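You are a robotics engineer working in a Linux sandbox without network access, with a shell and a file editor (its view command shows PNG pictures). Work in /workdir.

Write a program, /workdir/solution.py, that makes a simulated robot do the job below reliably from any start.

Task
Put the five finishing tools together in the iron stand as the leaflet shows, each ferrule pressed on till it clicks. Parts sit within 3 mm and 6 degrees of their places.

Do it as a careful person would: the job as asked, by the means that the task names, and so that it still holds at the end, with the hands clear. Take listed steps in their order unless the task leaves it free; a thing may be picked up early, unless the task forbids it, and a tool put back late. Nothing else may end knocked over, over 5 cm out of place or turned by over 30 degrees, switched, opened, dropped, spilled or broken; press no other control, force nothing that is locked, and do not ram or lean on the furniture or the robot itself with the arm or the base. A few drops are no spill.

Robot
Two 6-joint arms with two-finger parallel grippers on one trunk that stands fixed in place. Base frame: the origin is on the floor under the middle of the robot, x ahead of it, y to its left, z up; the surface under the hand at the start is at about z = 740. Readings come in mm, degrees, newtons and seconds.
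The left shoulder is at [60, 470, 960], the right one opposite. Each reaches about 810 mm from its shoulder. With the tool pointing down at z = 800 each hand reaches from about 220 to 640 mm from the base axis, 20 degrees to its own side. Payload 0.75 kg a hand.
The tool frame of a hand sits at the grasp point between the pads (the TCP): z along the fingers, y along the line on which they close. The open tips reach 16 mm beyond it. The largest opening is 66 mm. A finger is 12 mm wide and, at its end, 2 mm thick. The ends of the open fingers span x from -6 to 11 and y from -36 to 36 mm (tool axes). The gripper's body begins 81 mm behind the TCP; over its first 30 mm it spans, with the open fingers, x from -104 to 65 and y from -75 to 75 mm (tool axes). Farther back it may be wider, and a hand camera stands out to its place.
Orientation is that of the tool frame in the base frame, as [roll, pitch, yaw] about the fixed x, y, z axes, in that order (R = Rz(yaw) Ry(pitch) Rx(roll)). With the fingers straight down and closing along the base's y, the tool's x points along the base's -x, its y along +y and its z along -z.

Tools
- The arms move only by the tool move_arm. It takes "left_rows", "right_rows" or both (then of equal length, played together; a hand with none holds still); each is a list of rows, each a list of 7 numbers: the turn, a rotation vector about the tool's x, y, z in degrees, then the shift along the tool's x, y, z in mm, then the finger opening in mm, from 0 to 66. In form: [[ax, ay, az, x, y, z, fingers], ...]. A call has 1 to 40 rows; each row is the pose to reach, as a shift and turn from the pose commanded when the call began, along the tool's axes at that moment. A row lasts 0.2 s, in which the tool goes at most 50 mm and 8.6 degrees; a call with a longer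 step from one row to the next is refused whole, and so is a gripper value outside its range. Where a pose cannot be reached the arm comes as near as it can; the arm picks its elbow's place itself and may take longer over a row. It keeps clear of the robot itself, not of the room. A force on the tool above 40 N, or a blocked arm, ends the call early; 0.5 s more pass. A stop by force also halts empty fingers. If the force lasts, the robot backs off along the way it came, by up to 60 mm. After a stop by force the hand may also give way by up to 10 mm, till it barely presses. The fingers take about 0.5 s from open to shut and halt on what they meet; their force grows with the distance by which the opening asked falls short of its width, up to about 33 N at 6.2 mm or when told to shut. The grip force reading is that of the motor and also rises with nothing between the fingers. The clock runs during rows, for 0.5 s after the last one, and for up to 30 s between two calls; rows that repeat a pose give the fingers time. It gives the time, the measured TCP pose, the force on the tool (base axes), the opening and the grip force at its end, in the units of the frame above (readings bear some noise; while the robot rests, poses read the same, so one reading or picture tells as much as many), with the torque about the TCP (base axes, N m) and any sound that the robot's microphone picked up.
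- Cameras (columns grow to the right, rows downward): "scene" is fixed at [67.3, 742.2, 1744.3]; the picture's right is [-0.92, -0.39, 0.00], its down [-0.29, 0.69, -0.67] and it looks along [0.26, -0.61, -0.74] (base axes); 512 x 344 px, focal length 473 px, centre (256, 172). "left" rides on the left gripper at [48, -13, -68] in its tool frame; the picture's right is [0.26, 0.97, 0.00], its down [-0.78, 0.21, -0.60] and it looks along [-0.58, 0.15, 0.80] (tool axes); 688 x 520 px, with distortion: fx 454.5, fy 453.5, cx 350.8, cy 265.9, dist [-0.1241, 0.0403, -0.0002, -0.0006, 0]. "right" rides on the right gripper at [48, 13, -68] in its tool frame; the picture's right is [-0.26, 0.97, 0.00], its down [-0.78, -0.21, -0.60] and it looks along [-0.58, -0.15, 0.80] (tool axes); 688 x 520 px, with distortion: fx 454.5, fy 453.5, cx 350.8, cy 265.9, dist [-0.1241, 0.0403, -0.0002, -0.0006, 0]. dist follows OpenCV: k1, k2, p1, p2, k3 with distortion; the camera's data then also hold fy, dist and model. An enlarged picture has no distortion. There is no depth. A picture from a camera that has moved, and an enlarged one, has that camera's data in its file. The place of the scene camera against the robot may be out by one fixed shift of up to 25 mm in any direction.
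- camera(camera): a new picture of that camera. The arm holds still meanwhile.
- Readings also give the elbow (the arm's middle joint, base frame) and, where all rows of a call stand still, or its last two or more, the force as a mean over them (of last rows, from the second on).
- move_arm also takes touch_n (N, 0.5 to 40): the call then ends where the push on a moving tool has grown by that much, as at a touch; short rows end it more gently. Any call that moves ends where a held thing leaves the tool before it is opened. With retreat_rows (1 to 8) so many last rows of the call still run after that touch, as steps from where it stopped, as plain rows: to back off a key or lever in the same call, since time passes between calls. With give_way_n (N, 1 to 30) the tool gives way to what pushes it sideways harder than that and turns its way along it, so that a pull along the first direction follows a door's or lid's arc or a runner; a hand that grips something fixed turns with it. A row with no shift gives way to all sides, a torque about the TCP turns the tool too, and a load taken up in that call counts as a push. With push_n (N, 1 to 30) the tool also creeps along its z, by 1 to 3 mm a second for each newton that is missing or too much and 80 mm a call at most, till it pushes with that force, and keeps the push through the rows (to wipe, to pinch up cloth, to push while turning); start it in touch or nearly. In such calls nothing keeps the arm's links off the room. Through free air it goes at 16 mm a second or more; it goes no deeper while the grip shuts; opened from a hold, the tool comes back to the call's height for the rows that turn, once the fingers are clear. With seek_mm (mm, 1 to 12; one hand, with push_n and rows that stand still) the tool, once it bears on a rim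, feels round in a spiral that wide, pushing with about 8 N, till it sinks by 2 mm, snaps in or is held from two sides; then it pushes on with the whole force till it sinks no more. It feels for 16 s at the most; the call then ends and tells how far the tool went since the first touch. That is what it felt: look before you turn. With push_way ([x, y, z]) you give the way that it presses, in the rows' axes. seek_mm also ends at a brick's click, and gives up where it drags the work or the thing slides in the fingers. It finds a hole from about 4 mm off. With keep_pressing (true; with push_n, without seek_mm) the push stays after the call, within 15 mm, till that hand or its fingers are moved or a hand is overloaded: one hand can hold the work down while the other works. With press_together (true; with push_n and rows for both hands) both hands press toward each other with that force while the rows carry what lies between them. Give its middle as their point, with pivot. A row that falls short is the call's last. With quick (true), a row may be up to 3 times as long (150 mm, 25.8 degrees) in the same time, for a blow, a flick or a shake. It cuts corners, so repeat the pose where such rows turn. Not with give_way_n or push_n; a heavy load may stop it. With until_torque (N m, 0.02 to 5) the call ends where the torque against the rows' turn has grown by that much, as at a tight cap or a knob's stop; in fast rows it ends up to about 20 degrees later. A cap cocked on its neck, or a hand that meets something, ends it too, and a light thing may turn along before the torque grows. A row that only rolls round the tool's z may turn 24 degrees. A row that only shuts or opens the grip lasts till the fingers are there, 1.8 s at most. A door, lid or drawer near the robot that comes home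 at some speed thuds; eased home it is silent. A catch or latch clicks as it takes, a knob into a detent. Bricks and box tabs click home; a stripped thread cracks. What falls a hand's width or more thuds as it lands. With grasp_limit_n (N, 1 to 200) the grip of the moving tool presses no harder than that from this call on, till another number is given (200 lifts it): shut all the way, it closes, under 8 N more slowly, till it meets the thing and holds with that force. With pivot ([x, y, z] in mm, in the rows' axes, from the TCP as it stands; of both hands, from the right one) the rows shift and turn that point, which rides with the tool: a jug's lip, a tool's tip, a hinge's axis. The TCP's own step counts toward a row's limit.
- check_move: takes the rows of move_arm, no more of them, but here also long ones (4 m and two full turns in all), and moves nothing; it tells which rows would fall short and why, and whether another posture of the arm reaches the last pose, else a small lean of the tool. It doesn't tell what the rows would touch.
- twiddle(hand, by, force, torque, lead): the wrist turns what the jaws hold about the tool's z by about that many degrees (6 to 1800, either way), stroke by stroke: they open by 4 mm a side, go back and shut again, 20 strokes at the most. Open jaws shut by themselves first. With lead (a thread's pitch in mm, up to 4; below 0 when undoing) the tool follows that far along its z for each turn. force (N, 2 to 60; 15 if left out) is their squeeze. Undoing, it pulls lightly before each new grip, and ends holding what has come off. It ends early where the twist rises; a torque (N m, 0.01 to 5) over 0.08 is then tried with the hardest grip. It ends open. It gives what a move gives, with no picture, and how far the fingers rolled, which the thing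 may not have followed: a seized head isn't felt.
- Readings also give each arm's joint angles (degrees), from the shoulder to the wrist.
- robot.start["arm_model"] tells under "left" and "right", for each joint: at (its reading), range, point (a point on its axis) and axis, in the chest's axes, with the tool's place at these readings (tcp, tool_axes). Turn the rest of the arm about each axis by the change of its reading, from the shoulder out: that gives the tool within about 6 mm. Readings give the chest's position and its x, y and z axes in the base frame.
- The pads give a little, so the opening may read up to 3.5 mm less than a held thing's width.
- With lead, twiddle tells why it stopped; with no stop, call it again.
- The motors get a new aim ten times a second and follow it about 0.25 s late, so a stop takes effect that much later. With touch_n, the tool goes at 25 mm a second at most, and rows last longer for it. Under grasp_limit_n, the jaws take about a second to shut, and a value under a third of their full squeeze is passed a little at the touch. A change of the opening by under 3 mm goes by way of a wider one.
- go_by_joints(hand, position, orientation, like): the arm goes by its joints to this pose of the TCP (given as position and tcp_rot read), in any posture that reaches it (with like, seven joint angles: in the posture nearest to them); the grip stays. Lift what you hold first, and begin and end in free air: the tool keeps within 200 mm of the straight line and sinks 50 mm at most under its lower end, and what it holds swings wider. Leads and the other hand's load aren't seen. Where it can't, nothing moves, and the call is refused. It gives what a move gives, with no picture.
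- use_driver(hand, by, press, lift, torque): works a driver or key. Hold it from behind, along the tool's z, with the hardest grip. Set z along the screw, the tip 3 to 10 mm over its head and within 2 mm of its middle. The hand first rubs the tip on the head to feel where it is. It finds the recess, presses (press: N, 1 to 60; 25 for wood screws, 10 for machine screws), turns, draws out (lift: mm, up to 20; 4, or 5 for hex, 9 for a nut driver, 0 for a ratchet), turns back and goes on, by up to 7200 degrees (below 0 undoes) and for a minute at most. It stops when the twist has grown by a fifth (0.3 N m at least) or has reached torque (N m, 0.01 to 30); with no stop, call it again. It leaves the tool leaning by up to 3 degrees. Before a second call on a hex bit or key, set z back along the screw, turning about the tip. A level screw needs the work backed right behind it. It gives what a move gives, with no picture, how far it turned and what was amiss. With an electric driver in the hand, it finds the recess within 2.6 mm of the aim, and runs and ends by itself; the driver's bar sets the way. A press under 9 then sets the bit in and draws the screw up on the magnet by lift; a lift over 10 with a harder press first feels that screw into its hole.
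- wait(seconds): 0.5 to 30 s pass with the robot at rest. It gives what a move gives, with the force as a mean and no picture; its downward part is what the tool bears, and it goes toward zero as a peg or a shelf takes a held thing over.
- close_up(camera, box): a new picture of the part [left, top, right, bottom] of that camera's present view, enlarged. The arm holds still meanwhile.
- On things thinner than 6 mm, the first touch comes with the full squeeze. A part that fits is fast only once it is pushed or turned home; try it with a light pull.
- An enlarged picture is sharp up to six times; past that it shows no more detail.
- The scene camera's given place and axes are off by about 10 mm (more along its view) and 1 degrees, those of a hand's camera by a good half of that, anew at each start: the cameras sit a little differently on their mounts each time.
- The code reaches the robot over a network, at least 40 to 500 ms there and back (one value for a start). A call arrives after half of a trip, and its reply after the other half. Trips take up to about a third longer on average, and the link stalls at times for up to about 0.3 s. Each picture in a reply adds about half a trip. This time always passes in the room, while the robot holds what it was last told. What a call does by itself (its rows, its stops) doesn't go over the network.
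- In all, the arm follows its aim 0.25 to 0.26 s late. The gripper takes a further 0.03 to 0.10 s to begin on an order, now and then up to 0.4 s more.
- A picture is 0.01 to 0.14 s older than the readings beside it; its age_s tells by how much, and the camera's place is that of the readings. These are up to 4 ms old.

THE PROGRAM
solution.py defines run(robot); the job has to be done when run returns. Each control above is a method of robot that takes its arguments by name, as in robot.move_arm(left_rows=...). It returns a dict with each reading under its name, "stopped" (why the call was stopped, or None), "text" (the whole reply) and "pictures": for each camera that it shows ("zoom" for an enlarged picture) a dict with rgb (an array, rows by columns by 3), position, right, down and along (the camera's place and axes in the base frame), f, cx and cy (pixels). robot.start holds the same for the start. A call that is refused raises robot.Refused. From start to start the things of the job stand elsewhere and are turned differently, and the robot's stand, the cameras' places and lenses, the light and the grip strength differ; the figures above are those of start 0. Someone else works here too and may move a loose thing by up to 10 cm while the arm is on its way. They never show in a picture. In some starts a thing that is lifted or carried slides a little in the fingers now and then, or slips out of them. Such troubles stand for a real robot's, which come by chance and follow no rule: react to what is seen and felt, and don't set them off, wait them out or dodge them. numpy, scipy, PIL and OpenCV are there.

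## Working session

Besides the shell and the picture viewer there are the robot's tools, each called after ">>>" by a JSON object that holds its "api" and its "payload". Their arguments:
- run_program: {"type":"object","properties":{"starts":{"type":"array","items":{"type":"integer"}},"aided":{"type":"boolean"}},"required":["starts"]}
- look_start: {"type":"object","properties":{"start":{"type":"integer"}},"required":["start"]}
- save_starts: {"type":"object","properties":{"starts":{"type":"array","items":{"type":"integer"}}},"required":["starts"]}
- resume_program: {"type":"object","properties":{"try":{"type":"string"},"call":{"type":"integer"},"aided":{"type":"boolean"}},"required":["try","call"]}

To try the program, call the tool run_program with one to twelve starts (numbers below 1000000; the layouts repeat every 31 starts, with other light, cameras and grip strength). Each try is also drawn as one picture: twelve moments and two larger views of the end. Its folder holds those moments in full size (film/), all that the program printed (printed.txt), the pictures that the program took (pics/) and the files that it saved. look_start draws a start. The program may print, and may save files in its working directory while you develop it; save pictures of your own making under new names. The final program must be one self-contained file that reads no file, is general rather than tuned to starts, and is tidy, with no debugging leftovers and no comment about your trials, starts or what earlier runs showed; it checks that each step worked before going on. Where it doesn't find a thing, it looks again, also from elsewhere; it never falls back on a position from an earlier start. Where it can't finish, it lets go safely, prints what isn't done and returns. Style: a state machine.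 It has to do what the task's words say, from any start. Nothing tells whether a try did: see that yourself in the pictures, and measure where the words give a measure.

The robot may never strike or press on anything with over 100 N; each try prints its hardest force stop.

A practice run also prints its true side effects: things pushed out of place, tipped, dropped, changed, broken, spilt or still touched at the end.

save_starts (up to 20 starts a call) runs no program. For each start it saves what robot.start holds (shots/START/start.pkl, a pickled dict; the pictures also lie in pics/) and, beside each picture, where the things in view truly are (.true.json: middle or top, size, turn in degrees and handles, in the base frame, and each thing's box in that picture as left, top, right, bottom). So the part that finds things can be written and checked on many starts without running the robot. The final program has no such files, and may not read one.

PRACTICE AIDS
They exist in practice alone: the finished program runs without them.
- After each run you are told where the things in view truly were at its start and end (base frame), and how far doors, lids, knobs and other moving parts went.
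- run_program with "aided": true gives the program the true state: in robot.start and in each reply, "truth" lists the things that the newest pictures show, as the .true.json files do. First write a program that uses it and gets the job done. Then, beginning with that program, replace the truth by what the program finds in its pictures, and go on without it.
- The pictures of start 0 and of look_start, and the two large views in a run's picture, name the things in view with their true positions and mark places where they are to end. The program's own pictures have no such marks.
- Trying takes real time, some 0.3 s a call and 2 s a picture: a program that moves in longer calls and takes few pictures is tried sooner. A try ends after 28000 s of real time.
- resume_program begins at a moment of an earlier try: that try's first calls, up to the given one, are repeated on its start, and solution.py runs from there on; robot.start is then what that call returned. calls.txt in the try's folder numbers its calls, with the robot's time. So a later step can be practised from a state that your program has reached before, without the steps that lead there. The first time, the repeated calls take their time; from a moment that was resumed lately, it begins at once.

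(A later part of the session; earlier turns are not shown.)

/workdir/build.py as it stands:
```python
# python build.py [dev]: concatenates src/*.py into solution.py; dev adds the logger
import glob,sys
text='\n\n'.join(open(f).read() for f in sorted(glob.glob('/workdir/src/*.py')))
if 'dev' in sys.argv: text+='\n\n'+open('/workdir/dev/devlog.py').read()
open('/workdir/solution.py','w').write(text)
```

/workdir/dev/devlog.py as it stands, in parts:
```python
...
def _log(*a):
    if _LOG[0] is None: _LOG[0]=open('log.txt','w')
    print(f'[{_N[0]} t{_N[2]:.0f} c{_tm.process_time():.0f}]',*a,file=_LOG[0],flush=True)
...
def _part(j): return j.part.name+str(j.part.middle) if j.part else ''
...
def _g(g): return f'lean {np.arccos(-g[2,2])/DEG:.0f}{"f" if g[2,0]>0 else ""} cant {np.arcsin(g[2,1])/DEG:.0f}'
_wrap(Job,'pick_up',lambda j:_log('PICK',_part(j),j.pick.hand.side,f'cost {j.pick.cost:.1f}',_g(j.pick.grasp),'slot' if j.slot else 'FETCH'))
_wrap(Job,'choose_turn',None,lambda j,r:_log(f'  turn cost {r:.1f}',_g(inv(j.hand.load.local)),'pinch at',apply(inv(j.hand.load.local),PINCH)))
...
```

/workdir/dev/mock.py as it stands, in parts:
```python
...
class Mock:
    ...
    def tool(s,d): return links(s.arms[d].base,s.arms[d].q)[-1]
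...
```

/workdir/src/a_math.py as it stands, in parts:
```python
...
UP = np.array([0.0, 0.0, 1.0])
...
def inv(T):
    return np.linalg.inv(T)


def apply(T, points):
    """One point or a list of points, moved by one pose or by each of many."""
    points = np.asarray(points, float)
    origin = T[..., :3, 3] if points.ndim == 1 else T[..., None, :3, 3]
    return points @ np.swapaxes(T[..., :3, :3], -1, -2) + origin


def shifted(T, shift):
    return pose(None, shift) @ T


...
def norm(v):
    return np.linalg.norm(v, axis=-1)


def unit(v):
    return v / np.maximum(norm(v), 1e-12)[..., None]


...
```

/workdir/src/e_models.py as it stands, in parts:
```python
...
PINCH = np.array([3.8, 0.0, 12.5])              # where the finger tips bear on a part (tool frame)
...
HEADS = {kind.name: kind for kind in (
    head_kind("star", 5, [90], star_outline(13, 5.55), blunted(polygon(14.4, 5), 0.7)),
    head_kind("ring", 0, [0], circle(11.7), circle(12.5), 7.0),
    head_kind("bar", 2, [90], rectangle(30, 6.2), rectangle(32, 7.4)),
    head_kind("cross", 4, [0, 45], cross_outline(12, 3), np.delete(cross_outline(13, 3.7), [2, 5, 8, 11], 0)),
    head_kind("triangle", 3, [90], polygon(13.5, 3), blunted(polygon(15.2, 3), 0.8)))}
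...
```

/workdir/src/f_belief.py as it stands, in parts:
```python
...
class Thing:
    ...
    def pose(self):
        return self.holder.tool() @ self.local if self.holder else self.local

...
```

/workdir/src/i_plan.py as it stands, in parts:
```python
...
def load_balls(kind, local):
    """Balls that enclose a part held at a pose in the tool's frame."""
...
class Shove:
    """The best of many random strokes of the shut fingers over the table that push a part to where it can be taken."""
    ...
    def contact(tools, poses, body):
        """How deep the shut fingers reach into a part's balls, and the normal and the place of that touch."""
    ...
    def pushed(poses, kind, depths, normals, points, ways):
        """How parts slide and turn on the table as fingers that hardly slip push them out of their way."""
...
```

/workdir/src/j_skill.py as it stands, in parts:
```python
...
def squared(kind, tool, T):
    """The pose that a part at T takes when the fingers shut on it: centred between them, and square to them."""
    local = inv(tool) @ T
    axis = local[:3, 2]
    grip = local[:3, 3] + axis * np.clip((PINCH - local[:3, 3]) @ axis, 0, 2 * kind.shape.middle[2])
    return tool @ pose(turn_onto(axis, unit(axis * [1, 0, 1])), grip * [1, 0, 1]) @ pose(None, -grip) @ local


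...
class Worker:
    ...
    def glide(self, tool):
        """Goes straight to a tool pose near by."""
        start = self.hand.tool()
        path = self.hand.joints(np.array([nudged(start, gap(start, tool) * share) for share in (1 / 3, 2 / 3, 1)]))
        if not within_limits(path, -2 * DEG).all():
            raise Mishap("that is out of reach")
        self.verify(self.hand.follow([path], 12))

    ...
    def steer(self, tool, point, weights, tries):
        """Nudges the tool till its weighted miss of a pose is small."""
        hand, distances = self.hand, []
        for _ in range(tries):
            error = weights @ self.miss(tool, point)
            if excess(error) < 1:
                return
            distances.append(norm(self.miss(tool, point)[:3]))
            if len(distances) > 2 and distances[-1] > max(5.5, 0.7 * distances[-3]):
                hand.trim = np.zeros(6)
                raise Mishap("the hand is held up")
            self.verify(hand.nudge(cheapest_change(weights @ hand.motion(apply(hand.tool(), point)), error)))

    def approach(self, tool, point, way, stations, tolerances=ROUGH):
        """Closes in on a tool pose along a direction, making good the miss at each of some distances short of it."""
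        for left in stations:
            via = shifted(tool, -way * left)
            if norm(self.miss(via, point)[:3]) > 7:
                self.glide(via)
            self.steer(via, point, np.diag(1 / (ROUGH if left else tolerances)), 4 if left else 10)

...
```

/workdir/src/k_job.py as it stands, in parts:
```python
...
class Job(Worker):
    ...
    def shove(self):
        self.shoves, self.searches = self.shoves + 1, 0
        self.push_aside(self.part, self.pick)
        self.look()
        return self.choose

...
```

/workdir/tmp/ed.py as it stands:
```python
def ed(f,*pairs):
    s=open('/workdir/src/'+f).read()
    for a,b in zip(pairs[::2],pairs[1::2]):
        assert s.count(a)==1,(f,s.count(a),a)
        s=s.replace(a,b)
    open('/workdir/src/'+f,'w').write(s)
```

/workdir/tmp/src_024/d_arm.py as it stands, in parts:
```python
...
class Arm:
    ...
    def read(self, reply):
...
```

```bash
cd /workdir && cat src/f_belief.py src/g_fit.py; cat dev/mocks.sh; cat tmp/ed.py
```

```text
# ---------------------------------------------------------------------------------------------------------------------
# The belief: where hands, cameras and things truly are, kept in one Kalman filter
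# ---------------------------------------------------------------------------------------------------------------------

def spread(shift, turn):
    """The covariance of a nudge, from its standard deviations in mm and in degrees."""
    return np.diag(np.r_[np.broadcast_to(shift, 3), np.broadcast_to(turn, 3) * DEG] ** 2)


def transport(lever):
    """Turns a nudge about one point into the same nudge about the point that lies so far off."""
    A = np.eye(6)
    A[:3, 3:] = np.cross(lever, np.eye(3))
    return A


def in_axes(R):
    return np.kron(np.eye(2), R)


class Belief:
    def __init__(self):
        self.P = np.zeros((0, 0))
        self.members = []

    def add(self, member, covariance):
        member.block = slice(len(self.P), len(self.P) + len(covariance))
        self.P = np.pad(self.P, (0, len(covariance)))
        self.P[member.block, member.block] = covariance
        self.members.append(member)

    def remove(self, member):
        self.P = np.delete(np.delete(self.P, member.block, 0), member.block, 1)
        self.members.remove(member)
        start = 0
        for other in self.members:
            other.block = slice(start, start + other.block.stop - other.block.start)
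            start = other.block.stop

    def loosen(self, member, covariance):
        self.P[member.block, member.block] += covariance

    def reset(self, member, covariance):
        self.P[member.block] = self.P[:, member.block] = 0
        self.loosen(member, covariance)

    def rows(self, member, J):
        H = np.zeros((len(J), len(self.P)))
        H[:, member.block] = J if member in self.members else 0
        return H

    def update(self, observe, information):
        """An iterated Kalman step. observe() gives what is still unexplained, and its Jacobian."""
        done = np.zeros(len(self.P))
        for _ in range(3):
            rest, H = observe()
            gain = self.P @ H.T @ np.linalg.solve(information @ H @ self.P @ H.T + np.eye(len(H)), information)
            step = gain @ (rest + H @ done) - done
            done += step
            for member in self.members:
                member.correct(step[member.block])
        self.P -= gain @ H @ self.P
        self.P = (self.P + self.P.T) / 2


class Hand(Arm):
    """An arm with the errors of its readings: joint offsets, local drift, flex, its base and its camera's mount."""

    DRIFT = np.array([0.03, 0.04, 0.05, 0.08, 0.08, 0.08]) * DEG
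    DOUBT = np.r_[np.array([1, 1, 1, 3, 3, 3.5]) * DEG, DRIFT, [0.25] * 6, 5, 5, 1.5, 0.6 * DEG, 0.6 * DEG, 0,
                  [6] * 3, [0.6 * DEG] * 3]

    def __init__(self, robot, side, belief):
        super().__init__(robot, side)
        self.belief = belief
        self.offsets, self.drift, self.flex = np.zeros((3, 6))
        self.origin = self.base
        self.lens = Picture(robot.start["pictures"][side])
        self.mount = inv(links(self.base, self.q)[-1]) @ self.lens.given
        self.seen_at = self.q
        self.table_tint = None      # as its camera shows it
        self.finger_views = 0
        self.load = None
        belief.add(self, np.diag(self.DOUBT ** 2))

    @property
    def slipped(self):
        return bool(self.load) and self.width < 1.8

    def correct(self, step):
        self.offsets, self.drift = self.offsets + step[:6], self.drift + step[6:12]
        self.flex = self.flex + step[12:18]
        self.origin, self.mount = nudged(self.origin, step[18:24]), nudged(self.mount, step[24:])

    def frames(self, q):
        return links(self.origin, q + self.offsets + self.drift + self.flex * sag(q))

    def tool(self, q=None):
        return self.frames(self.q if q is None else q)[-1]

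    def joints(self, T):
        """The readings at which the tool truly has a pose."""
        q = joints_for(self.origin, T) - self.offsets - self.drift
        return q - self.flex * sag(q)

    def tool_rows(self, point):
        """How the errors nudge the tool about a point."""
        J = self.motion(point)
        return self.belief.rows(self, np.c_[J, J, J * sag(self.q), transport(point - self.origin[:3, 3]), J * 0])

    def motion(self, point):
        """How each joint nudges the tool about a point."""
        frames = self.frames(self.q)
        return transport(point - frames[-1][:3, 3]) @ jacobian(frames)

    def camera(self):
        return self.tool() @ self.mount

    def camera_rows(self, point):
        J = transport(point - self.camera()[:3, 3]) @ in_axes(self.tool()[:3, :3])
        return self.tool_rows(point) + self.belief.rows(self, np.c_[np.zeros((6, 24)), J])

    def note_view(self):
        """The drift holds only near the posture in which it was seen."""
        keep = 0.98 * np.exp(-norm(self.q - self.seen_at) / (25 * DEG))
        self.seen_at, self.drift = self.q, self.drift * keep
        rows = slice(self.block.start + 6, self.block.start + 12)
        self.belief.P[rows] *= keep
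        self.belief.P[:, rows] *= keep
        fresh = self.DOUBT ** 2 * 0.006 ** 2 * (1 - keep)
        fresh[6:12] = self.DRIFT ** 2 * (1 - keep ** 2)
        self.belief.loosen(self, np.diag(fresh))


class Thing:
    """Something on the table, in the stand or, with a holder, in a hand. Its pose is then in the tool's frame."""

    def __init__(self, kind, T, colour=None):
        self.kind, self.local, self.colour = kind, T, colour
        self.hits = self.misses = 0         # how often pictures showed it, and how often they have not since
        self.likeness = {}                  # the evidence for each motif of a head, or each colour of a handle
        self.close_looks = self.relays = self.troubles = 0
        self.failed_grips = []              # the tool poses at which it could not be taken where it is now
        self.clicked = False
        self.holder = None
        self.fitted = False
        self.block = slice(0, 0)            # its place in the belief

    @property
    def name(self):
        return f"{self.colour or ''} {self.kind.name}".strip()

    @property
    def certain(self):
        return self.hits > 1 and (self.close_looks > 0 or self.kind.name not in HEADS)

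    @property
    def lead(self):
        """By how much more a head looks like its kind than like any other."""
        return max(self.likeness[self.kind] - sorted(self.likeness.values())[-2], 0)

    @property
    def loose(self):
        return not (self.holder or self.fitted or self.kind is STAND)

    @property
    def pose(self):
        return self.holder.tool() @ self.local if self.holder else self.local

    @property
    def middle(self):
        return apply(self.pose, self.kind.shape.middle)

    @property
    def freedom(self):
        """The covariance of how it may give by about a mm."""
        if self.holder:
            lever = transport(self.local[:3, 3] - PINCH)
            return lever @ spread((1, 0.3, 1), (1.5, 3.5, 1.5)) @ lever.T
        if self.fitted:
            return spread((0.3, 0.3, 0.25), (0.15, 0.15, 3))
        if self.kind is STAND:
            return spread((1, 1, 0.005), (0.002, 0.002, 0.5))
        if abs(self.local[2, 2]) > 0.97:
            return spread((1, 1, 0.01), (0.02, 0.02, 4))
        if self.kind.name not in HEADS:
            return spread((1, 1, 0.03), (0.1, 0.1, 2.5))
        return spread((1, 1, 0.3), (1.5, 1.5, 2.5))

    def correct(self, step):
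        axis = self.local[:3, 2]
        idle = axis * (axis @ step[3:]) * (self.kind.fold == 0)       # a round thing's spin cannot be seen
        self.local = nudged(self.local, step - np.r_[0, 0, 0, idle])

    def rows(self, belief):
        """How the errors nudge it."""
        if not self.holder:
            return belief.rows(self, np.eye(6))
        return self.holder.tool_rows(self.pose[:3, 3]) + belief.rows(self, in_axes(self.holder.tool()[:3, :3]))
# ---------------------------------------------------------------------------------------------------------------------
# Laying shapes onto pictures
# ---------------------------------------------------------------------------------------------------------------------

class Shot:
    """A picture from a hand's camera, with the things that may show in it and the blocks that may hide them."""

    def __init__(self, hand, data, things, blocks):
        self.hand, self.q, self.things, self.blocks = hand, hand.q, things, blocks
        self.picture = Picture(data)
        self.fingers = Thing(Kind("fingers", finger_shape(round(hand.width, 1))), np.eye(4))
        self.fingers.holder = hand
        self.fields, self.fits = {}, {}
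        tint = tints(self.picture.rgb)
        first = hand.table_tint is None
        hand.table_tint = table_tint(tint, TABLE_TINT if first else hand.table_tint, 0.1 if first else 0.035)
        tint -= hand.table_tint.astype(np.float32)
        self.paints = paints(tint)
        self.brass = self.painted("yellow") & brassy(tint)

    def settle(self):
        """Takes the camera and the things from the belief as it now is."""
        self.camera = self.hand.camera()
        self.eye, self.to_camera = self.camera[:3, 3], inv(self.camera)
        self.poses = {thing: thing.pose for thing in [self.fingers, *self.things, *self.blocks]}

    def shed(self):
        """Frees the memory that only fitting needs."""
        self.picture, self.fields = Picture(self.picture.data), {}
        return self

    def pixels(self, points):
        return self.picture.project(apply(self.to_camera, points))

    def in_view(self, points):
        local = apply(self.to_camera, points)
        return (local[..., 2] > 0.6 * norm(local)) & self.picture.inside(self.picture.project(local))

    def may_show(self, thing):
        middle, radius = apply(self.to_camera @ self.poses[thing], thing.kind.shape.middle), thing.kind.shape.radius
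        border = -(radius + 15) * self.picture.focal[0] / max(middle[2] - radius, 1)
        return middle[2] + radius > 0.6 * norm(middle) and self.picture.inside(self.picture.project(middle), border)

    def plainly_shows(self, thing):
        corners = apply(thing.pose, thing.kind.shape.corners)
        return self.in_view(corners).all() and self.hidden(corners, self.screens(thing, thing.pose)).mean() < 0.25

    def painted(self, *names):
        return np.isin(self.paints, [PAINTS.index(name) for name in names])

    def shares(self, pixels):
        """How much of each paint there is at some pixels."""
        counts = np.bincount(sample(self.paints, pixels, cv2.INTER_NEAREST), minlength=len(PAINTS))
        return dict(zip(PAINTS, counts / max(len(pixels), 1)))

    def on_level(self, pixels, height):
        """Where the rays through pixels meet a level at a height over the table."""
        rays = self.picture.rays(pixels) @ self.camera[:3, :3].T
        return self.eye + rays * (TABLE + height - self.eye[2]) / np.minimum(rays[..., 2:], -0.05)

    def scale(self, point):
        """Pixels to the mm."""
        return self.picture.focal[0] / max(apply(self.to_camera, point)[2], 40)

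    def screens(self, thing, T):
        """The others that may hide some of a thing at a pose."""
        def cone(shape, place):
            sight = apply(place, shape.middle) - self.eye
            return unit(sight), np.arcsin(min((shape.radius + 4) / norm(sight), 1)) * 1.1

        axis, angle = cone(thing.kind.shape, T)
        cones = {other: cone(other.kind.shape, place) for other, place in self.poses.items() if other is not thing}
        return [other for other, (way, width) in cones.items() if way @ axis > np.cos(min(angle + width, np.pi))]

    def hidden(self, points, screens):
        hidden = np.zeros(len(points), bool)
        for other in screens:
            into = inv(self.poses[other])
            grow = 0.7 if other is self.fingers else 0.3
            hidden |= other.kind.shape.hides(apply(into, self.eye), apply(into, points), grow)
        return hidden

    def outline(self, shape, T, screens, level=0):
        """The edge points of a shape that show: in the base frame, in the picture, and their normals there."""
        points, pixels, normals = self.picture.halved(level).outline(shape, self.to_camera @ T, 3)
        points = apply(T, points)
        shown = ~self.hidden(points, screens)
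        return points[shown], pixels[shown], normals[shown]

    def silhouette(self, thing, grow=0):
        """A mask of the picture where a thing is."""
        mask = np.zeros(self.picture.rgb.shape[:2], np.uint8)
        for piece in [thing.kind.shape.corners] if thing.kind is FERRULE else thing.kind.shape.pieces:
            corners = apply(self.to_camera @ thing.pose, piece)
            if len(corners) == 8:
                corners = np.concatenate([np.linspace(corners, other, 7) for other in corners]).reshape(-1, 3)
            corners = corners[corners[:, 2] > 0.55 * norm(corners)]
            if len(corners) > 2:
                hull = cv2.convexHull(np.round(self.picture.project(corners)).astype(np.int32))
                cv2.fillConvexPoly(mask, hull, 1)
                cv2.polylines(mask, [hull], True, 1, 2 * grow + 1)
        return mask.view(bool)

    def field(self, level):
        if level not in self.fields:
            self.fields[level] = cv2.GaussianBlur(edge_field(self.picture.halved(level).tone), (0, 0), 0.9)
        return self.fields[level]

    def motion(self, T, points, normals, level=0):
        """How far nudges of a thing at T move its points along directions in the picture."""
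        local = apply(self.to_camera, points)
        picture = self.picture.halved(level)
        gradient = np.c_[normals, -(normals * local[:, :2]).sum(1) / local[:, 2]] * picture.focal[0] / local[:, 2:]
        gradient *= 1 + 2 * picture.dist[0] * (local[:, :2] ** 2).sum(1, keepdims=True) / local[:, 2:] ** 2 * 0.7
        gradient = gradient @ self.camera[:3, :3].T
        return np.c_[gradient, np.cross(points - T[:3, 3], gradient)]

    def roughly(self, shape, T):
        """How well a shape lies on the picture's edges, at the best of some shifts by a few mm."""
        level = int(np.clip(np.log2(self.scale(T[:3, 3]) / 0.65), 0, 3))
        _, pixels, normals = self.picture.halved(level).outline(shape, self.to_camera @ T, 2.5, exact=False)
        shifts = np.array(list(itertools.product(range(-4, 5), repeat=2)))
        field = sample(self.field(level), pixels + shifts[:, None])
        return (field * doubled(normals)).sum((1, 2)).max() / (len(pixels) + 8)

    def misfit(self, shape, T, instead=None):
        """The share of a shape's area in which the picture shows brass beyond it or no brass in it."""
        thing = Thing(Kind("trial", shape), T)
        own = self.silhouette(thing)
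        near = cv2.dilate(own.view(np.uint8), np.ones((int(7 * self.scale(T[:3, 3])),) * 2)).view(bool)
        for other in set(self.screens(thing, T)) - {instead}:
            near &= ~self.silhouette(other, 1)
        wrong = np.where(own, self.painted("table"), self.painted("yellow")) & near
        return cv2.erode(wrong.view(np.uint8), np.ones((2, 2))).sum() / max((own & near).sum(), 1)

    def search(self, kind, T, doubt, screens, count):
        """The few likeliest poses near T, by trying all shifts of a few bent outlines; and the picture level used."""
        shape = kind.shape
        points, pixels, normals = self.outline(shape, T, screens)
        if len(points) < 10:
            return [], 0
        moves = np.stack([self.motion(T, points, normals * 0 + way) for way in np.eye(2)], 1)
        shift = moves.mean(0)
        blur = shift @ doubt @ shift.T
        root = np.linalg.cholesky(doubt)
        _, sizes, modes = np.linalg.svd(np.einsum("px,pxn->pn", normals, moves - shift) @ root, full_matrices=False)
        sizes /= np.sqrt(len(points))
        wide = np.sqrt(np.linalg.eigvalsh(blur)[-1])
        coarsest = np.log2(self.scale(points.mean(0)) * min(shape.radius, 22) / 14)
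        level = int(np.clip(min(np.log2(max(wide / 4, sizes[0])), coarsest), 0, 3))
        if max(wide, sizes[0]) < 1.2 * 2 ** level:
            return [T], level

        reach = int(min(3 * wide / 2 ** level, 90)) + 2
        field = np.pad(self.field(level), ((reach, reach), (reach, reach), (0, 0)))
        offsets = np.stack(np.meshgrid(*[np.arange(-reach, reach + 1)] * 2), -1) * 2 ** level
        penalty = 0.008 * (offsets @ np.linalg.inv(blur + np.eye(2)) * offsets).sum(-1)
        some = slice(None, None, len(points) // 90 + 1)
        local, ways = apply(inv(T), points[some]), doubled(normals[some])
        steps = [min(int(size / 2 ** level / 1.1), most) for size, most in zip(sizes, (6, 2, 1))]
        picture, found = self.picture.halved(level), []
        for amounts in itertools.product(*[np.arange(-k, k + 1) * 2.6 / (k + 0.5) for k in steps]):
            if norm(amounts) < 2.7:
                bend = root @ (np.array(amounts) @ modes[:3])
                bent = nudged(T, bend - doubt @ shift.T @ np.linalg.solve(blur, shift @ bend))
                spots = picture.project(apply(self.to_camera @ bent, local))
                score = -penalty - 0.008 * norm(amounts) ** 2
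                for (x, y), way in zip(np.clip(np.round(spots), 0, picture.size - 1).astype(int), ways / len(ways)):
                    score += field[y:y + 2 * reach + 1, x:x + 2 * reach + 1] @ way
                offset = offsets.reshape(-1, 2)[score.argmax()]
                sight = spots.mean(0) + [[0, 0], offset / 2 ** level]
                swing = pose(turn_onto(*picture.rays(sight)))
                found.append((score.max(), self.camera @ swing @ self.to_camera @ bent))
        return [place for _, place in sorted(found, key=lambda option: -option[0])[:count]], level

    def fit(self, thing, doubt, count=1, pinned=False, instead=None):
        """The best fit of a thing within a doubt about its pose, or None where too little of it would show.
        Pinned, its place in the picture is about right even though the camera's is in doubt."""
        kind, T = thing.kind, thing.pose
        screens = lambda place: [other for other in self.screens(thing, place) if other is not instead]
        sight = unit(thing.middle - self.eye)
        across = np.c_[np.linalg.svd(sight[None])[2][1:], np.zeros((2, 3))] @ transport(thing.middle - T[:3, 3])
        if pinned:
            doubt = np.linalg.inv(np.linalg.inv(doubt) + across.T @ across / 3.5 ** 2)
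        starts, level = self.search(kind, T, doubt, screens(T), count)
        fits = [Fit(self, kind, T, doubt, start, screens(start), level) for start in starts]
        return max((fit for fit in fits if fit.count), key=lambda fit: fit.agreement, default=None)


class Fit:
    """A shape laid onto a picture's edges: its pose, how well the edges agree with it and what they tell."""

    def __init__(self, shot, kind, expected, doubt, T, screens, coarse):
        self.kind, self.expected, self.count, self.agreement = kind, expected, 0, 0.0
        scale = shot.scale(apply(T, kind.shape.middle))
        prior = np.linalg.inv(doubt)
        finer = [(level, blur) for level in range(coarse, -1, -1) for blur in (1.3, 0.9)]
        for level, blur in [(coarse, 2.6), (coarse, 1.8), *finer]:
            blur += 0.05 * scale / 2 ** level
            points, pixels, normals = shot.outline(kind.shape, T, screens, level)
            if len(points) < 8:
                return
            offsets, strengths = shot.picture.halved(level).edge_candidates(pixels, normals, int(2.5 * blur) + 2)
            best = (np.log(strengths + 1e-3) - offsets ** 2 / (4 * blur ** 2)).argmax(1)
            rest, strength = offsets[np.arange(len(best)), best], strengths[np.arange(len(best)), best]
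            weights = np.clip((strength - 1.3) / 3, 0, 1) / (1 + (rest / blur) ** 2 / 2) ** 2
            J = np.c_[shot.motion(T, points, normals, level), np.ones(len(points))]     # last: all edges seem fatter
            if kind.fold == 0:
                J[:, 3:6] -= np.outer(J[:, 3:6] @ T[:3, 2], T[:3, 2])
            weighted = J.T * weights * min(1, 60 / len(points)) / (0.5 * blur) ** 2
            H, g = weighted @ J, weighted @ rest
            share = H[:6, 6] / (H[6, 6] + 1 / 0.35 ** 2)
            H, g = H[:6, :6] - np.outer(share, H[6, :6]), g[:6] - share * g[6]
            step = np.linalg.solve(H + prior, g + prior @ gap(T, expected))
            T = nudged(T, step)
        self.pose, self.count, self.agreement = T, len(points), weights.mean()
        self.shown = len(points) / len(shot.outline(kind.shape, T, [])[0].tolist() or [0])
        self.whole = self.shown * shot.in_view(apply(T, kind.shape.corners)).mean()
        self.shares = shot.shares(pixels - normals * max(1.2 * scale, 2))
        self.seen = shot.to_camera @ T
        self.beyond = np.linalg.solve(H + 1e-3 * prior, g - H @ step)       # what the edges alone would add
        floor = spread(0.02 + 3e-4 * norm(T[:3, 3] - shot.eye), 0.05)
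        self.information = np.linalg.solve(np.eye(6) + H @ floor, H)

    @property
    def telling(self):
        """Whether enough of the shape would show to judge by."""
        return self.count >= 25 and self.shown >= 0.2

    @property
    def good(self):
        return self.telling and self.agreement > (0.5 if self.shown > 0.4 else 0.6)

    def observer(self, hand, thing):
        def observe():
            T = thing.pose
            return gap(T, hand.camera() @ self.seen) + self.beyond, relative_rows(hand, thing)
        return observe

    def surprise(self, hand, thing, slack=0.0):
        """The squared distance of the fit from the belief, in standard deviations."""
        rest, H = self.observer(hand, thing)()
        doubt = H @ hand.belief.P @ H.T + slack
        return rest @ np.linalg.solve(np.eye(6) + self.information @ doubt, self.information @ rest)


def relative_rows(hand, thing):
    """How the errors nudge a thing as seen from a hand's camera."""
    return thing.rows(hand.belief) - hand.camera_rows(thing.pose[:3, 3])


def relative_doubt(hand, thing):
    H = relative_rows(hand, thing)
    return H @ hand.belief.P @ H.T


def slack_of(thing):
    """A thing's freedom in the base's axes."""
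    A = in_axes(thing.holder.tool()[:3, :3]) if thing.holder else np.eye(6)
    return A @ thing.freedom @ A.T
#!/bin/bash
# usage: mocks.sh L1 L2 ... (two at a time)
cd /workdir; export OMP_NUM_THREADS=1
printf "%s\n" "$@" | xargs -P2 -I{} sh -c 'timeout 900 python dev/mock.py {} > tmp/m{}.txt 2>&1'
for k in "$@"; do echo "== $k: $(grep -c touch tmp/m$k.txt) touches; $(grep -v touch tmp/m$k.txt | cut -c1-400)"; grep -h "MISHAP\|CRASH\|END \|Error\|RELAY\|SEARCH\|CAPPED" tmp/mock$k/log.txt | grep -v MEND | cut -c1-110 | head -14; done
def ed(f,*pairs):
    s=open('/workdir/src/'+f).read()
    for a,b in zip(pairs[::2],pairs[1::2]):
        assert s.count(a)==1,(f,s.count(a),a)
        s=s.replace(a,b)
    open('/workdir/src/'+f,'w').write(s)
```

```bash
cd /workdir && python - <<'E'
s=open('dev/devlog.py').read()
s=s.replace("f'cost {j.pick.cost:.1f}',_g(j.pick.grasp),'slot' if j.slot else 'FETCH'))","f'cost {j.pick.cost:.1f} w{j.pick.width:.0f}',_g(j.pick.grasp),'slot' if j.slot else 'FETCH'))\n_wrap(Job,'shove',lambda j:_log('SHOVE',_part(j),j.pick.hand.side,f'cost {j.pick.cost:.1f}',j.pick.stroke,'->',apply(j.pick.result,j.part.kind.shape.middle)))")
open('dev/devlog.py','w').write(s)
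E
python build.py dev && python -c "import solution" && awk 'length>120' src/*.py; (time dev/mocks.sh 18 19 2 4) 2>&1 | tail -80
```

```text
        self.approach(shifted(start, shove.stroke), PINCH, unit(shove.stroke), np.arange(0, norm(shove.stroke), 6)[::-1])
Still running in the background as job /tmp/bash_jobs.1000/6372e6d3904d (pid 5332).
```

```bash
cat /tmp/bash_jobs.1000/6372e6d3904d/stdout | cut -c1-300; cat /workdir/dev/mock.py
```

```text
        self.approach(shifted(start, shove.stroke), PINCH, unit(shove.stroke), np.arange(0, norm(shove.stroke), 6)[::-1])
== 18: 26 touches; Not done: the red tool's handle, the yellow tool's handle, the green tool's handle, the blue tool's handle, the white tool's handle, the red tool's ferrule, the yellow tool's ferrule, the green tool's ferrule, the blue tool's ferrule, the white tool's ferrule, the red tool's star,
18 calls 858 red[-213, -100, 0] star[291, 92, 3] yellow[-104, -74, 0] ring[-137, -138, 2] green[-263, 107, 0] bar[269, 160, 6] blue[-174, -24, 0] cross[101, -160, 3] white[4, -134, 0] triangle[104, 51, 6] ferrule[-294, -82, 0] ferrule[2, -205, 0] ferrule[74, -100, 0] ferrule[304, -7, 0] ferrule[-120
[64 t64 c30] MISHAP grip the fingers missed the part
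[82 t82 c37] MISHAP grip the fingers missed the part
[99 t99 c54] MISHAP grip the fingers missed the part
[117 t117 c70] MISHAP grip the fingers missed the part
[134 t134 c87] MISHAP grip the fingers missed the part
[154 t154 c103] MISHAP grip the fingers missed the part
[175 t175 c118] MISHAP grip the fingers missed the part
[195 t195 c134] MISHAP grip the fingers missed the part
[211 t211 c152] MISHAP grip the fingers missed the part
[231 t231 c169] MISHAP grip the fingers missed the part
[247 t247 c187] MISHAP grip the fingers missed the part
[263 t263 c206] MISHAP grip the fingers missed the part
[284 t284 c221] MISHAP grip the fingers missed the part
[310 t310 c233] MISHAP grip the fingers missed the part
== 19: 238 touches; Not done: the red tool's handle, the yellow tool's handle, the green tool's handle, the blue tool's handle, the white tool's handle, the red tool's ferrule, the yellow tool's ferrule, the green tool's ferrule, the blue tool's ferrule, the white tool's ferrule, the red tool's star
19 calls 996 red[55, 78, 0] star[-61, -197, 3] yellow[-220, 181, 0] ring[53, -112, 2] green[-296, -145, 0] bar[164, -185, 6] blue[-213, -80, 0] cross[213, -73, 3] white[-151, -193, 0] triangle[144, 65, 6] ferrule[-226, -33, 0] ferrule[-155, -69, 0] ferrule[-198, 54, 0] ferrule[279, 30, 0] ferrule[13
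[53 t53 c30] MISHAP grip the fingers missed the part
[70 t70 c34] MISHAP grip the fingers missed the part
[91 t91 c39] MISHAP grip the fingers missed the part
[116 t116 c44] MISHAP grip the fingers missed the part
[136 t136 c48] MISHAP grip the fingers missed the part
[154 t154 c53] MISHAP grip the fingers missed the part
[179 t179 c57] MISHAP grip the fingers missed the part
[205 t205 c67] SEARCH ["the white tool's triangle"]
[225 t225 c77] RELAY 
[259 t259 c83] MISHAP grip the fingers missed the part
[278 t278 c87] MISHAP grip the fingers missed the part
[294 t294 c92] MISHAP grip the fingers missed the part
[317 t317 c96] MISHAP grip the fingers missed the part
[339 t339 c100] MISHAP grip the fingers missed the part
== 2: 0 touches; 2 calls 743 red[-100, 0, 10] star[-100, 0, 80] yellow[-50, 0, 10] ring[-50, 0, 80] green[0, 0, 10] bar[0, 0, 80] blue[50, 0, 10] cross[50, 0, 80] white[100, 0, 10] triangle[100, 0, 80] ferrule[50, 0, 87] ferrule[-100, 0, 87] ferrule[-50, 0, 87] ferrule[100, 0, 87] ferrule[0, 0, 87]
[41 t41 c27] SEARCH ["the red tool's ferrule", "the yellow tool's ferrule", "the green tool's ferrule", "the b
[224 t224 c64] MISHAP steer the hand is held up
[608 t608 c118] RELAY 
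[743 t743 c143] END real 2 min, rss 236 MB
== 4: 16 touches; 4 calls 798 red[-100, 0, 10] star[-100, 0, 80] yellow[-50, 0, 10] ring[-50, 0, 80] green[0, 0, 10] bar[0, 0, 80] blue[50, 0, 10] cross[50, 0, 80] white[100, 0, 10] triangle[100, 0, 80] ferrule[-50, 0, 87] ferrule[50, 0, 87] ferrule[-100, 0, 87] ferrule[0, 0, 87] ferrule[100, 0, 87]
[42 t42 c28] SEARCH ["the yellow tool's handle", "the red tool's ferrule", "the yellow tool's ferrule", "the g
[522 t522 c107] RELAY 
[593 t593 c119] RELAY 
[798 t798 c148] END real 3 min, rss 243 MB

real	10m49.342s
user	18m58.573s
sys	0m50.844s
# crude stand-in for the simulator: ideal arms with noise, flat shaded pictures, toy contacts. For finding logic faults only.
import sys,os,pickle,runpy,numpy as np,cv2
G=runpy.run_path('/workdir/solution.py'); globals().update({k:v for k,v in G.items() if not k.startswith('_') and k!='run'})
L=pickle.load(open('/workdir/dev/layouts.pkl','rb'))
RGB=dict(red=(150,35,20),yellow=(170,125,10),green=(40,95,35),blue=(25,60,100),white=(175,160,135))
class Mock:
    class Refused(Exception): pass
    def __init__(s,k,drops=(),moves=(),slides=()):
        s.start=pickle.load(open(f'/workdir/shots/{k}/start.pkl','rb')); s.rng=np.random.default_rng(k); s.t=0; s.held=None; s.n=0; s.drops,s.moves,s.slides=set(drops),set(moves),set(slides); s.picks=0; s.since=0
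        s.arms={d:Arm(s,d) for d in SHOULDERS}; s.mount={d:inv(links(a.base,a.q)[-1])@Picture(s.start['pictures'][d]).given for d,a in s.arms.items()}; s.things=[]; s.heard=''
        for o in L[k%31]:
            n=o['name']; c=np.array(o['centre']); y=o['yaw']*DEG
            if 'stand' in n: s.things.append(Thing(STAND,pose(rz(y),[*c[:2],TABLE])))
            elif 'handle' in n: s.things.append(Thing(HANDLE,pose(None,[*c[:2],TABLE]),n.split()[0]))
            elif n=='ferrule': s.things.append(Thing(FERRULE,pose(None,[*c[:2],TABLE])))
            elif 'head' in n:
                kd=HEADS[n.split()[0]]; s.things.append(Thing(kd,spin(2,y-np.pi/2,(*c[:2],0))@kd.rests[0]))
        while sum(t.kind is FERRULE for t in s.things)<5: s.things.append(Thing(FERRULE,pose(None,[260,300+30*len(s.things)%90,TABLE])))
        s.wall=max(615,max(t.middle[0] for t in s.things if -130<t.middle[1]<220)+35)
    def tool(s,d): return links(s.arms[d].base,s.arms[d].q)[-1]
    def reply(s,stopped=None):
        s.t+=1; r=dict(time=s.t,stopped=stopped,text=s.heard); s.heard=''
        for d,a in s.arms.items():
            T=s.tool(d); r.update({f'{d}_position':T[:3,3],f'{d}_tcp_rot':Rotation.from_matrix(T[:3,:3]).as_euler('xyz',degrees=True),f'{d}_grip_width':a.width,f'{d}_ft_force':np.zeros(3),f'{d}_joint angles':np.insert(a.q*a.signs/DEG,2,0)})
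        return r
    def mouths(s,t):
        if t.kind is HANDLE: return [s.things[0].pose@pose(None,(x,0,34)) for x in SOCKETS]
        return [u.pose@pose(None,(0,0,90)) for u in s.things if u.kind is HANDLE]
    def drive(s,d,aim,noise):
        a=s.arms[d]; c=joints_for(a.base,aim)
        if not np.isfinite(c).all(): print('UNREACHABLE'); return
        c=c+sag(c)+noise*np.array([.09,.18,.3,.1,.22,.2])*DEG*s.rng.normal(size=6); old=a.q; a.q=np.clip(a.q,c-PLAY,c+PLAY)
        if s.held and s.held[0]==d:
            t=s.held[1]; T=s.tool(d)@s.held[2]; floor=TABLE-(t.kind.shape.corners@T[2,:3]).min(); fix=np.zeros(3)
            for M in s.mouths(t):
                off=(T-M)[:3,3]; was=(t.local-M)[2,3]
                if norm(off[:2])<12 and off[2]<0:
                    if was<-.05 or norm(off[:2])<{HANDLE:2.,FERRULE:.7}.get(t.kind,1.2):
                        floor=M[2,3]-t.kind.depth; fix[:2]=-off[:2]*.7
                        if t.kind is FERRULE and T[2,3]<floor-1 and not t.clicked: t.clicked=True; s.heard='heard: snap'
                    else: floor=M[2,3]
            fix[2]=max(floor-T[2,3],0)
            if fix.any(): a.q=joints_for(a.base,shifted(s.tool(d),fix))
            t.local=s.tool(d)@s.held[2]
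    def settle(s,t,fall=False):
        T=t.local
        for M in s.mouths(t):
            if norm((T-M)[:2,3])<2.5 and T[2,3]<M[2,3]:
                R=turn_onto(T[:3,2],UP)@T[:3,:3]; t.local=pose(rz(s.rng.normal()*2.5*DEG)@R,[*M[:2,3],T[2,3] if t.kind is FERRULE and not t.clicked else M[2,3]-t.kind.depth]); return
        if fall: t.local=spin(2,s.rng.uniform(0,6.3),(*s.free(t.middle[:2]),0))@t.kind.rests[1 if t.kind in(HANDLE,FERRULE) else 0]; return
        opts=[spin(2,heading(T[:3,2]) if abs(r[2,2])<.9 else 0,(*t.middle[:2],0))@r for r in t.kind.rests]; t.local=min(opts,key=lambda o:abs(o[2,2]-T[2,2]))
    def free(s,p):
        for i in range(999):
            c=p+s.rng.normal(size=2)*(30+i/4)
            if 260<c[0]<s.things[0].pose[0,3]-40 and all(u.kind.shape.distance(apply(inv(u.pose),np.r_[c,748]))>55 for u in s.things): break
        return c
    def go_by_joints(s,hand,position,orientation,like):
        a=s.arms[hand]; a.aim=pose(Rotation.from_euler('xyz',orientation,degrees=True).as_matrix(),position); s.drive(hand,a.aim,1); return s.reply()
    def move_arm(s,**k):
        (key,rows),=k.items(); d=key[:-5]; a=s.arms[d]; A=a.aim; assert len(rows)<=40
        for i,r in enumerate(rows):
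            new=A@pose(rot(np.array(r[:3])*DEG),r[3:6]); g=gap(a.aim,new); assert norm(g[:3])<50 and norm(g[3:])<8.6*DEG and 0<=r[6]<=66
            if norm(g)>1e-3: s.drive(d,new,1)
            a.aim=new; T=s.tool(d)
            if s.held and s.held[0]==d:
                s.since+=1
                if r[6]>0: t=s.held[1]; s.held=None; s.settle(t); a.width=r[6]
                elif s.since==25 and s.picks in s.drops: t=s.held[1]; s.held=None; s.settle(t,True); a.width=0; return s.reply('left the tool')
                elif s.since==28 and s.picks in s.slides: s.held[2]=pose(ry(.12),PINCH+[1,0,1.5])@pose(None,-PINCH)@s.held[2]
            else:
                a.width=r[6]
                for t in s.things[1:]:
                    p=apply(inv(t.pose)@T,PINCH)
                    if r[6]==0 and norm(p[:2])<6 and abs(p[2]-t.kind.grip)<8:
                        t.local=squared(t.kind,T,t.pose); s.held=[d,t,inv(T)@t.pose]; a.width=t.kind.width-1.5; s.picks+=1; s.since=0; break
                    if s.picks in s.moves and r[6]<66 and norm(apply(T,[0,0,65])-t.middle)<25 and t.pose[2,3]<748 and norm(t.middle[:2]-s.things[0].middle[:2])>0: s.moves.remove(s.picks); t.local=shifted(t.local,np.r_[s.free(t.middle[:2])-t.middle[:2],0])
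            B=gripper_balls(a.width); Pn=apply(T,B[:,:3])
            for t in s.things:
                if not(s.held and s.held[1] is t) and norm(t.middle-T[:3,3])<250:
                    m=(t.kind.shape.distance(apply(inv(t.pose),Pn))-B[:,3]*.7).min()
                    if m<-2.5 and norm(Pn-t.middle).min()<t.kind.shape.radius+25: print('  touch',t.name,round(m,1),'call',s.t)
        return s.reply()
    def camera(s,camera,box=None):
        D=dict(s.start['pictures'][camera]); C=s.tool(camera)@s.mount[camera]; D.update(position=C[:3,3],right=C[:3,0],down=C[:3,1],along=C[:3,2])
        if box:
            z=688/(box[2]-box[0]); m=Picture(D).rays(np.array([box[0]+box[2],box[1]+box[3]])/2); D.pop('dist'); D.pop('fy'); D['f']*=z; D['cx'],D['cy']=np.array([344,260])-m[:2]/m[2]*D['f']
        P=Picture(D); im=np.zeros((520,688,3),np.uint8); im[:]=(145,156,124); faces=[]; I=inv(C)
        def face(X,col,order=0):
            Y=apply(I,X)
            if (Y[:,2]>.45*norm(Y)).all(): faces.append((norm(Y.mean(0))+order,P.project(Y),col))
        for y in range(-200,230,25):
            for z in range(0,250,25): face(np.array([[s.wall+.25*(z+b),y+a,TABLE+z+b] for a,b in((0,0),(26,0),(26,26),(0,26))]),(215,200,178),500)
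        def skin(T,rings,col,cap=None,order=0):
            R=apply(T,np.array(rings).reshape(-1,3)).reshape(len(rings),-1,3); A=np.roll(R,-1,1)
            for i in range(len(R)-1):
                N=unit(np.cross(A[i+1]-R[i],R[i+1]-A[i]))
                for j in np.flatnonzero(((C[:3,3]-R[i])*N).sum(1)>0): face(np.array([R[i,j],A[i,j],A[i+1,j],R[i+1,j]]),tuple(np.array(col)*(.72+.22*N[j,2]+.08*N[j,0])),order)
        def tube(T,prof,col,order=0): skin(T,[level(circle(r,24),z) for r,z in prof],col,order=order)
        for t in s.things:
            T=t.pose
            if t.kind is STAND:
                O=np.concatenate([np.linspace(a,b,8,endpoint=False) for a,b in zip(rectangle(250,48),np.roll(rectangle(250,48),-1,0))]); skin(T,[level(O,2.8),level(O,33.5),level(O*[.9,0],33.5)],(85,75,68),order=300)
                for x in SOCKETS: face(apply(T,level(circle(12.4)+[x,0],32.8)),(20,18,15),150)
                if apply(inv(T),C[:3,3])[1]<-24: face(apply(T,[[-119,-24,10],[-79,-24,10],[-79,-24,28],[-119,-24,28]]),(170,160,140),150)
            elif t.kind is HANDLE:
                lo=max(0,774-T[2,3]) if s.things[0].kind.shape.distance(apply(inv(s.things[0].pose),T[:3,3]))<0 else 0
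                tube(T,[(0,lo)]+[(11.8,z) for z in np.linspace(lo,52,7)]+[(11.3,60),(10.25,67),(9.9,71),(9.9,76.6),(7.5,76.6)],RGB[t.colour],5); tube(T,[(7.5,76.6),(7.5,90),(3.37,90)],(235,178,118),1.5); tube(T,[(3.37,90),(0,90)],(70,40,20),1.5)
            elif t.kind is FERRULE: tube(T,[(7.73,0),(9.84,0),(9.84,7),(9.84,13.5)],(150,145,125)); tube(T,[(9.84,13.5),(7.73,13.5)],(235,228,200)); tube(T,[(7.73,13.5),(7.73,7),(7.73,0)],(90,88,75),2)
            else:
                gold=(205,150,40); top=max([20 if norm((T-M)[:2,3])<2 and T[2,3]<M[2,3]-19 else 0 for M in s.mouths(t)])
                tube(T,([] if top else [(0,.25),(1.1,.25),(2.7,1.8),(2.95,3),(2.95,11),(2.95,20)])+[(6.5,20),(6.5,29),(6.5,38)],gold); fl=t.kind.shape.pieces[2]; skin(T,[*fl.reshape(3,-1,3),fl[-len(fl)//3:]*[0,0,1]],(170,120,25),order=2)
                for pc in t.kind.shape.pieces[3:]:
                    r=pc.reshape(2,-1,3); r=r if t.name not in('star','cross') else r[:,::-1]; skin(T,[r[0],r[1]],(150,105,20),order=-3)
                    if apply(inv(T),C[:3,3])[2]>51: face(apply(T,r[1][:-1] if t.name in('ring','bar','triangle') else r[1]),(235,180,60),-12)
                if t.name=='ring' and apply(inv(T),C[:3,3])[2]>51: face(apply(T,level(circle(7),51)),(140,100,20),-13)
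        for sd in(1,-1):
            a,b=[r+[0,sd*s.arms[camera].width/2,0] for r in finger_rings(sd)]; skin(s.tool(camera),[*np.linspace(a,b,9),b.mean(0)+0*b],(40,32,20))
        big=cv2.resize(im,None,fx=2,fy=2)
        for _,u,col in sorted(faces,key=lambda f:-f[0]):
            if abs(u).max()<2e4: cv2.fillPoly(big,[np.round(((u+.5)*2-.5)*16).astype(np.int32)],tuple(map(float,col)),cv2.LINE_8,4)
        D['rgb']=cv2.resize(big,(688,520),interpolation=cv2.INTER_AREA); return dict(s.reply(),pictures={'zoom' if box else camera:D})
    def close_up(s,camera,box):
        assert 0<=box[0]<box[2]<=688 and 0<=box[1]<box[3]<=520,box; return s.camera(camera,box)
if __name__=='__main__':
    k=int(sys.argv[1]); d=f'/workdir/tmp/mock{k}'; os.system(f'rm -rf {d}'); os.makedirs(d); os.chdir(d)
    M=Mock(k,*[eval(a) for a in sys.argv[2:]]); G['run'](M); S=inv(M.things[0].pose)
    print(k,'calls',M.t,' '.join(f'{t.name.split()[0]}{np.round((S@t.pose)[:3,3]).astype(int).tolist()}' for t in M.things[1:]))
```

```bash
cd /workdir && python - <<'E'
import sys
sys.path.insert(0,'tmp')
from ed import ed
ed('j_skill.py',"""        self.approach(shifted(start, shove.stroke), PINCH, unit(shove.stroke), np.arange(0, norm(shove.stroke), 6)[::-1])
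        self.glide(shifted(hand.tool(), 4 * (UP - unit(shove.stroke))))
""","""        way = unit(shove.stroke)
        self.approach(shifted(start, shove.stroke), PINCH, way, np.arange(0, norm(shove.stroke), 6)[::-1])
        self.glide(shifted(hand.tool(), 4 * (UP - way)))
""")
s=open('dev/mock.py').read()
s=s.replace("""                    if r[6]==0 and norm(p[:2])<6 and abs(p[2]-t.kind.grip)<8:
                        t.local=squared(t.kind,T,t.pose); s.held=[d,t,inv(T)@t.pose]; a.width=t.kind.width-1.5; s.picks+=1; s.since=0; break
""","""                    tang=t.kind.name in HEADS and 4<p[2]<17
                    if r[6]==0 and norm(p[:2])<6 and (abs(p[2]-t.kind.grip)<8 or tang):
                        t.local=squared(t.kind,T,t.pose); s.held=[d,t,inv(T)@t.pose]; a.width=(5.9 if tang else t.kind.width)-1.5; s.picks+=1; s.since=0; break
                    if r[6]==1 and norm(t.middle-T[:3,3])<80:
                        dp,nm,pt=Shove.contact(T[None],t.pose[None],load_balls(t.kind,np.eye(4)))
                        if dp[0]>0: t.local=Shove.pushed(t.pose[None],t.kind,dp,nm,pt,unit(g[:3]*[1,1,0])[None])[0]
""")
open('dev/mock.py','w').write(s)
E
python build.py dev; (time timeout 560 dev/mocks.sh 18 19) 2>&1 | tail -60 | cut -c1-300
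```

```text
== 18: 0 touches; 18 calls 814 red[-100, 0, 10] star[-100, 0, 80] yellow[-50, 0, 10] ring[-50, 0, 80] green[0, 0, 10] bar[0, 0, 80] blue[50, 0, 10] cross[50, 0, 80] white[100, 0, 10] triangle[100, 0, 80] ferrule[-100, 0, 87] ferrule[50, 0, 87] ferrule[-50, 0, 87] ferrule[100, 0, 87] ferrule[0, 0, 87
[65 t65 c28] RELAY 
[94 t94 c35] RELAY 
[442 t442 c83] MISHAP steer the hand is held up
[814 t814 c143] END real 2 min, rss 247 MB
== 19: 0 touches; 19 calls 912 red[-100, 0, 10] star[-100, 0, 80] yellow[-50, 0, 10] ring[-50, 0, 80] green[0, 0, 10] bar[0, 0, 80] blue[50, 0, 10] cross[50, 0, 80] white[100, 0, 10] triangle[100, 0, 80] ferrule[50, 0, 87] ferrule[-100, 0, 87] ferrule[-50, 0, 87] ferrule[0, 0, 87] ferrule[100, 0, 87
[54 t54 c26] RELAY 
[85 t85 c30] RELAY 
[114 t114 c37] RELAY 
[912 t912 c145] END real 2 min, rss 217 MB

real	2m28.193s
user	4m43.976s
sys	0m4.124s
```

```bash
cd /workdir && grep -B8 -A6 "held up" tmp/mock18/log.txt | cut -c1-200; grep -B5 -A3 "held up" tmp/mock2/log.txt | cut -c1-200; awk '$1>=436 && $1<=443' tmp/mock18/nudges.txt
```

```text
[427 t427 c81] FIT the blue tool's ferrule
[429 t429 c81]  pic99 wide r stan:0.97/0.0 blue^:0.84/0.0 gree^:0.85/0.0 tria:0.79/0.0 ferr^:0.95/0.0 ferr*:0.84/0.4
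[431 t431 c82]  pic100 zoom r stan:1.00/0.0 blue^:0.91/0.1 ferr*:0.90/0.1
[433 t433 c83]  pic101 zoom r stan:0.98/0.0 blue^:0.92/0.0 ferr*:0.90/0.0
[433 t433 c83]   steer 0.8 0 [-0.1  0.1 -1.4  0.3 -0.3 -0.4]
[434 t434 c83]   dip [-2.1 -2.1 -0.5]
[435 t435 c83]   lift [-1.5 -1.5  4.3]
[436 t436 c83]  pic102 zoom r stan:0.99/0.0 blue^:0.89/0.0 ferr*:0.90/0.0
[442 t442 c83] MISHAP steer the hand is held up
[442 t442 c83] RECOVER 
[444 t444 c83] WEIGH_UP 
[445 t445 c84]  pic103 wide r stan:0.98/0.0 blue^:0.83/0.0 gree^:0.80/0.0 tria:0.76/0.0 ring:0.85/0.0 ferr^:0.94/0.0 ferr*:0.87/0.1
[445 t445 c84]   turn cost 0.4 lean 18f cant -0 pinch at [-0.3 -1.3  9.1]
[445 t445 c84] FIT the blue tool's ferrule
[447 t447 c84]  pic104 wide r stan:0.97/0.0 blue^:0.83/0.0 gree^:0.84/0.0 tria:0.78/0.0 ferr^:0.95/0.0 ferr*:0.85/0.0
[213 t213 c61]   fault the blue tool's handle None [-0.1 -0.1 -0.1] tilt 0.1
[213 t213 c61] CHOOSE 
[213 t213 c62] PICK white handle[414.6  65.1 785.0] right cost 0.0 w24 lean 27 cant 0 slot
[216 t216 c63]  pic56 wide r stan:0.97/0.0 whit:0.95/0.0 gree^:0.94/0.0 red^:0.91/0.0 blue^:0.96/0.1 yell^:0.94/0.1 ferr:0.87/0.0 ferr:0.91/0.0
[219 t219 c64]  pic57 wide r stan:0.98/0.0 whit:0.95/0.0 gree^:0.94/0.0 red^:0.90/0.0 blue^:0.96/0.0 ferr:0.91/0.0
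[224 t224 c64] MISHAP steer the hand is held up
[224 t224 c64] RECOVER 
[228 t228 c64]  pic58 wide r stan:0.96/0.0 whit:0.95/0.0 red^:0.91/0.0 blue^:0.96/0.0 yell^:0.95/0.0 ferr:0.91/0.0
[228 t228 c65] CHOOSE 
437 r 1 42.45 53.169 43.78 7.643 67.929 154.64 0.0 0.202 0.0 0.085 -0.829 -0.208 0.0 0.0 0.0 -0.0 -1.14 -0.45 0.048 0.122 -0.285 -0.065 -0.094 -0.182
438 r 1 42.45 53.169 43.78 7.643 66.789 154.19 0.0 0.203 0.0 0.083 0.307 -0.118 0.0 0.448 0.05 0.367 0.899 -0.006 0.048 0.183 -0.272 0.006 0.055 -0.154
439 r 1 42.45 53.617 43.83 8.01 67.688 154.184 0.0 -0.269 0.0 -0.281 -0.633 -0.12 0.0 -0.447 0.437 -0.306 -0.638 -0.008 0.048 0.138 -0.163 -0.0 0.053 -0.126
440 r 1 42.45 53.17 44.267 7.705 67.05 154.175 0.0 0.0 0.0 0.0 -0.395 -0.21 0.0 0.0 0.0 0.0 -0.788 -0.566 0.048 0.138 -0.163 -0.0 -0.045 -0.215
441 r 1 42.45 53.17 44.267 7.705 66.263 153.609 0.0 0.0 0.0 0.0 0.389 -0.081 0.0 0.0 0.333 -0.0 0.623 0.0 0.048 0.138 -0.08 -0.0 0.014 -0.195
442 r 1 42.45 53.17 44.6 7.705 66.886 153.609 0.0 -0.188 0.0 0.0 -0.53 -0.1 0.0 -0.832 0.0 0.0 -0.676 0.0 0.048 -0.023 -0.08 -0.0 -0.023 -0.17
```

```bash
cd /workdir && python - <<'E'
import sys
sys.path.insert(0,'tmp')
from ed import ed
ed('j_skill.py',"""if len(distances) > 2 and distances[-1] > max(5.5, 0.7 * distances[-3]):""","""if len(distances) > 2 and min(distances[-3:]) > max(5, 0.7 * distances[-3]):""")
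E
python build.py dev; python -c "import solution"; cat tmp/CAP; ls tmp/STOP; df -h /workdir | tail -1; du -sh runs; cp -r src tmp/src_025
```

```text
60
/dev/vda        252G  5.3G   76G   7% /
3.2G	runs
ls: cannot access 'tmp/STOP': No such file or directory
```

```bash
cd /workdir; ls runs | tail -14; grep -c "min(distances\[-3:\])" solution.py; ps aux | grep -c "solution"
```

```text
021_start54
021_start58
022_start0
023_start32
024_start32
024_start33
024_start35
024_start38
024_start42
024_start48
024_start49
024_start50
024_start54
024_start58
1
1
```

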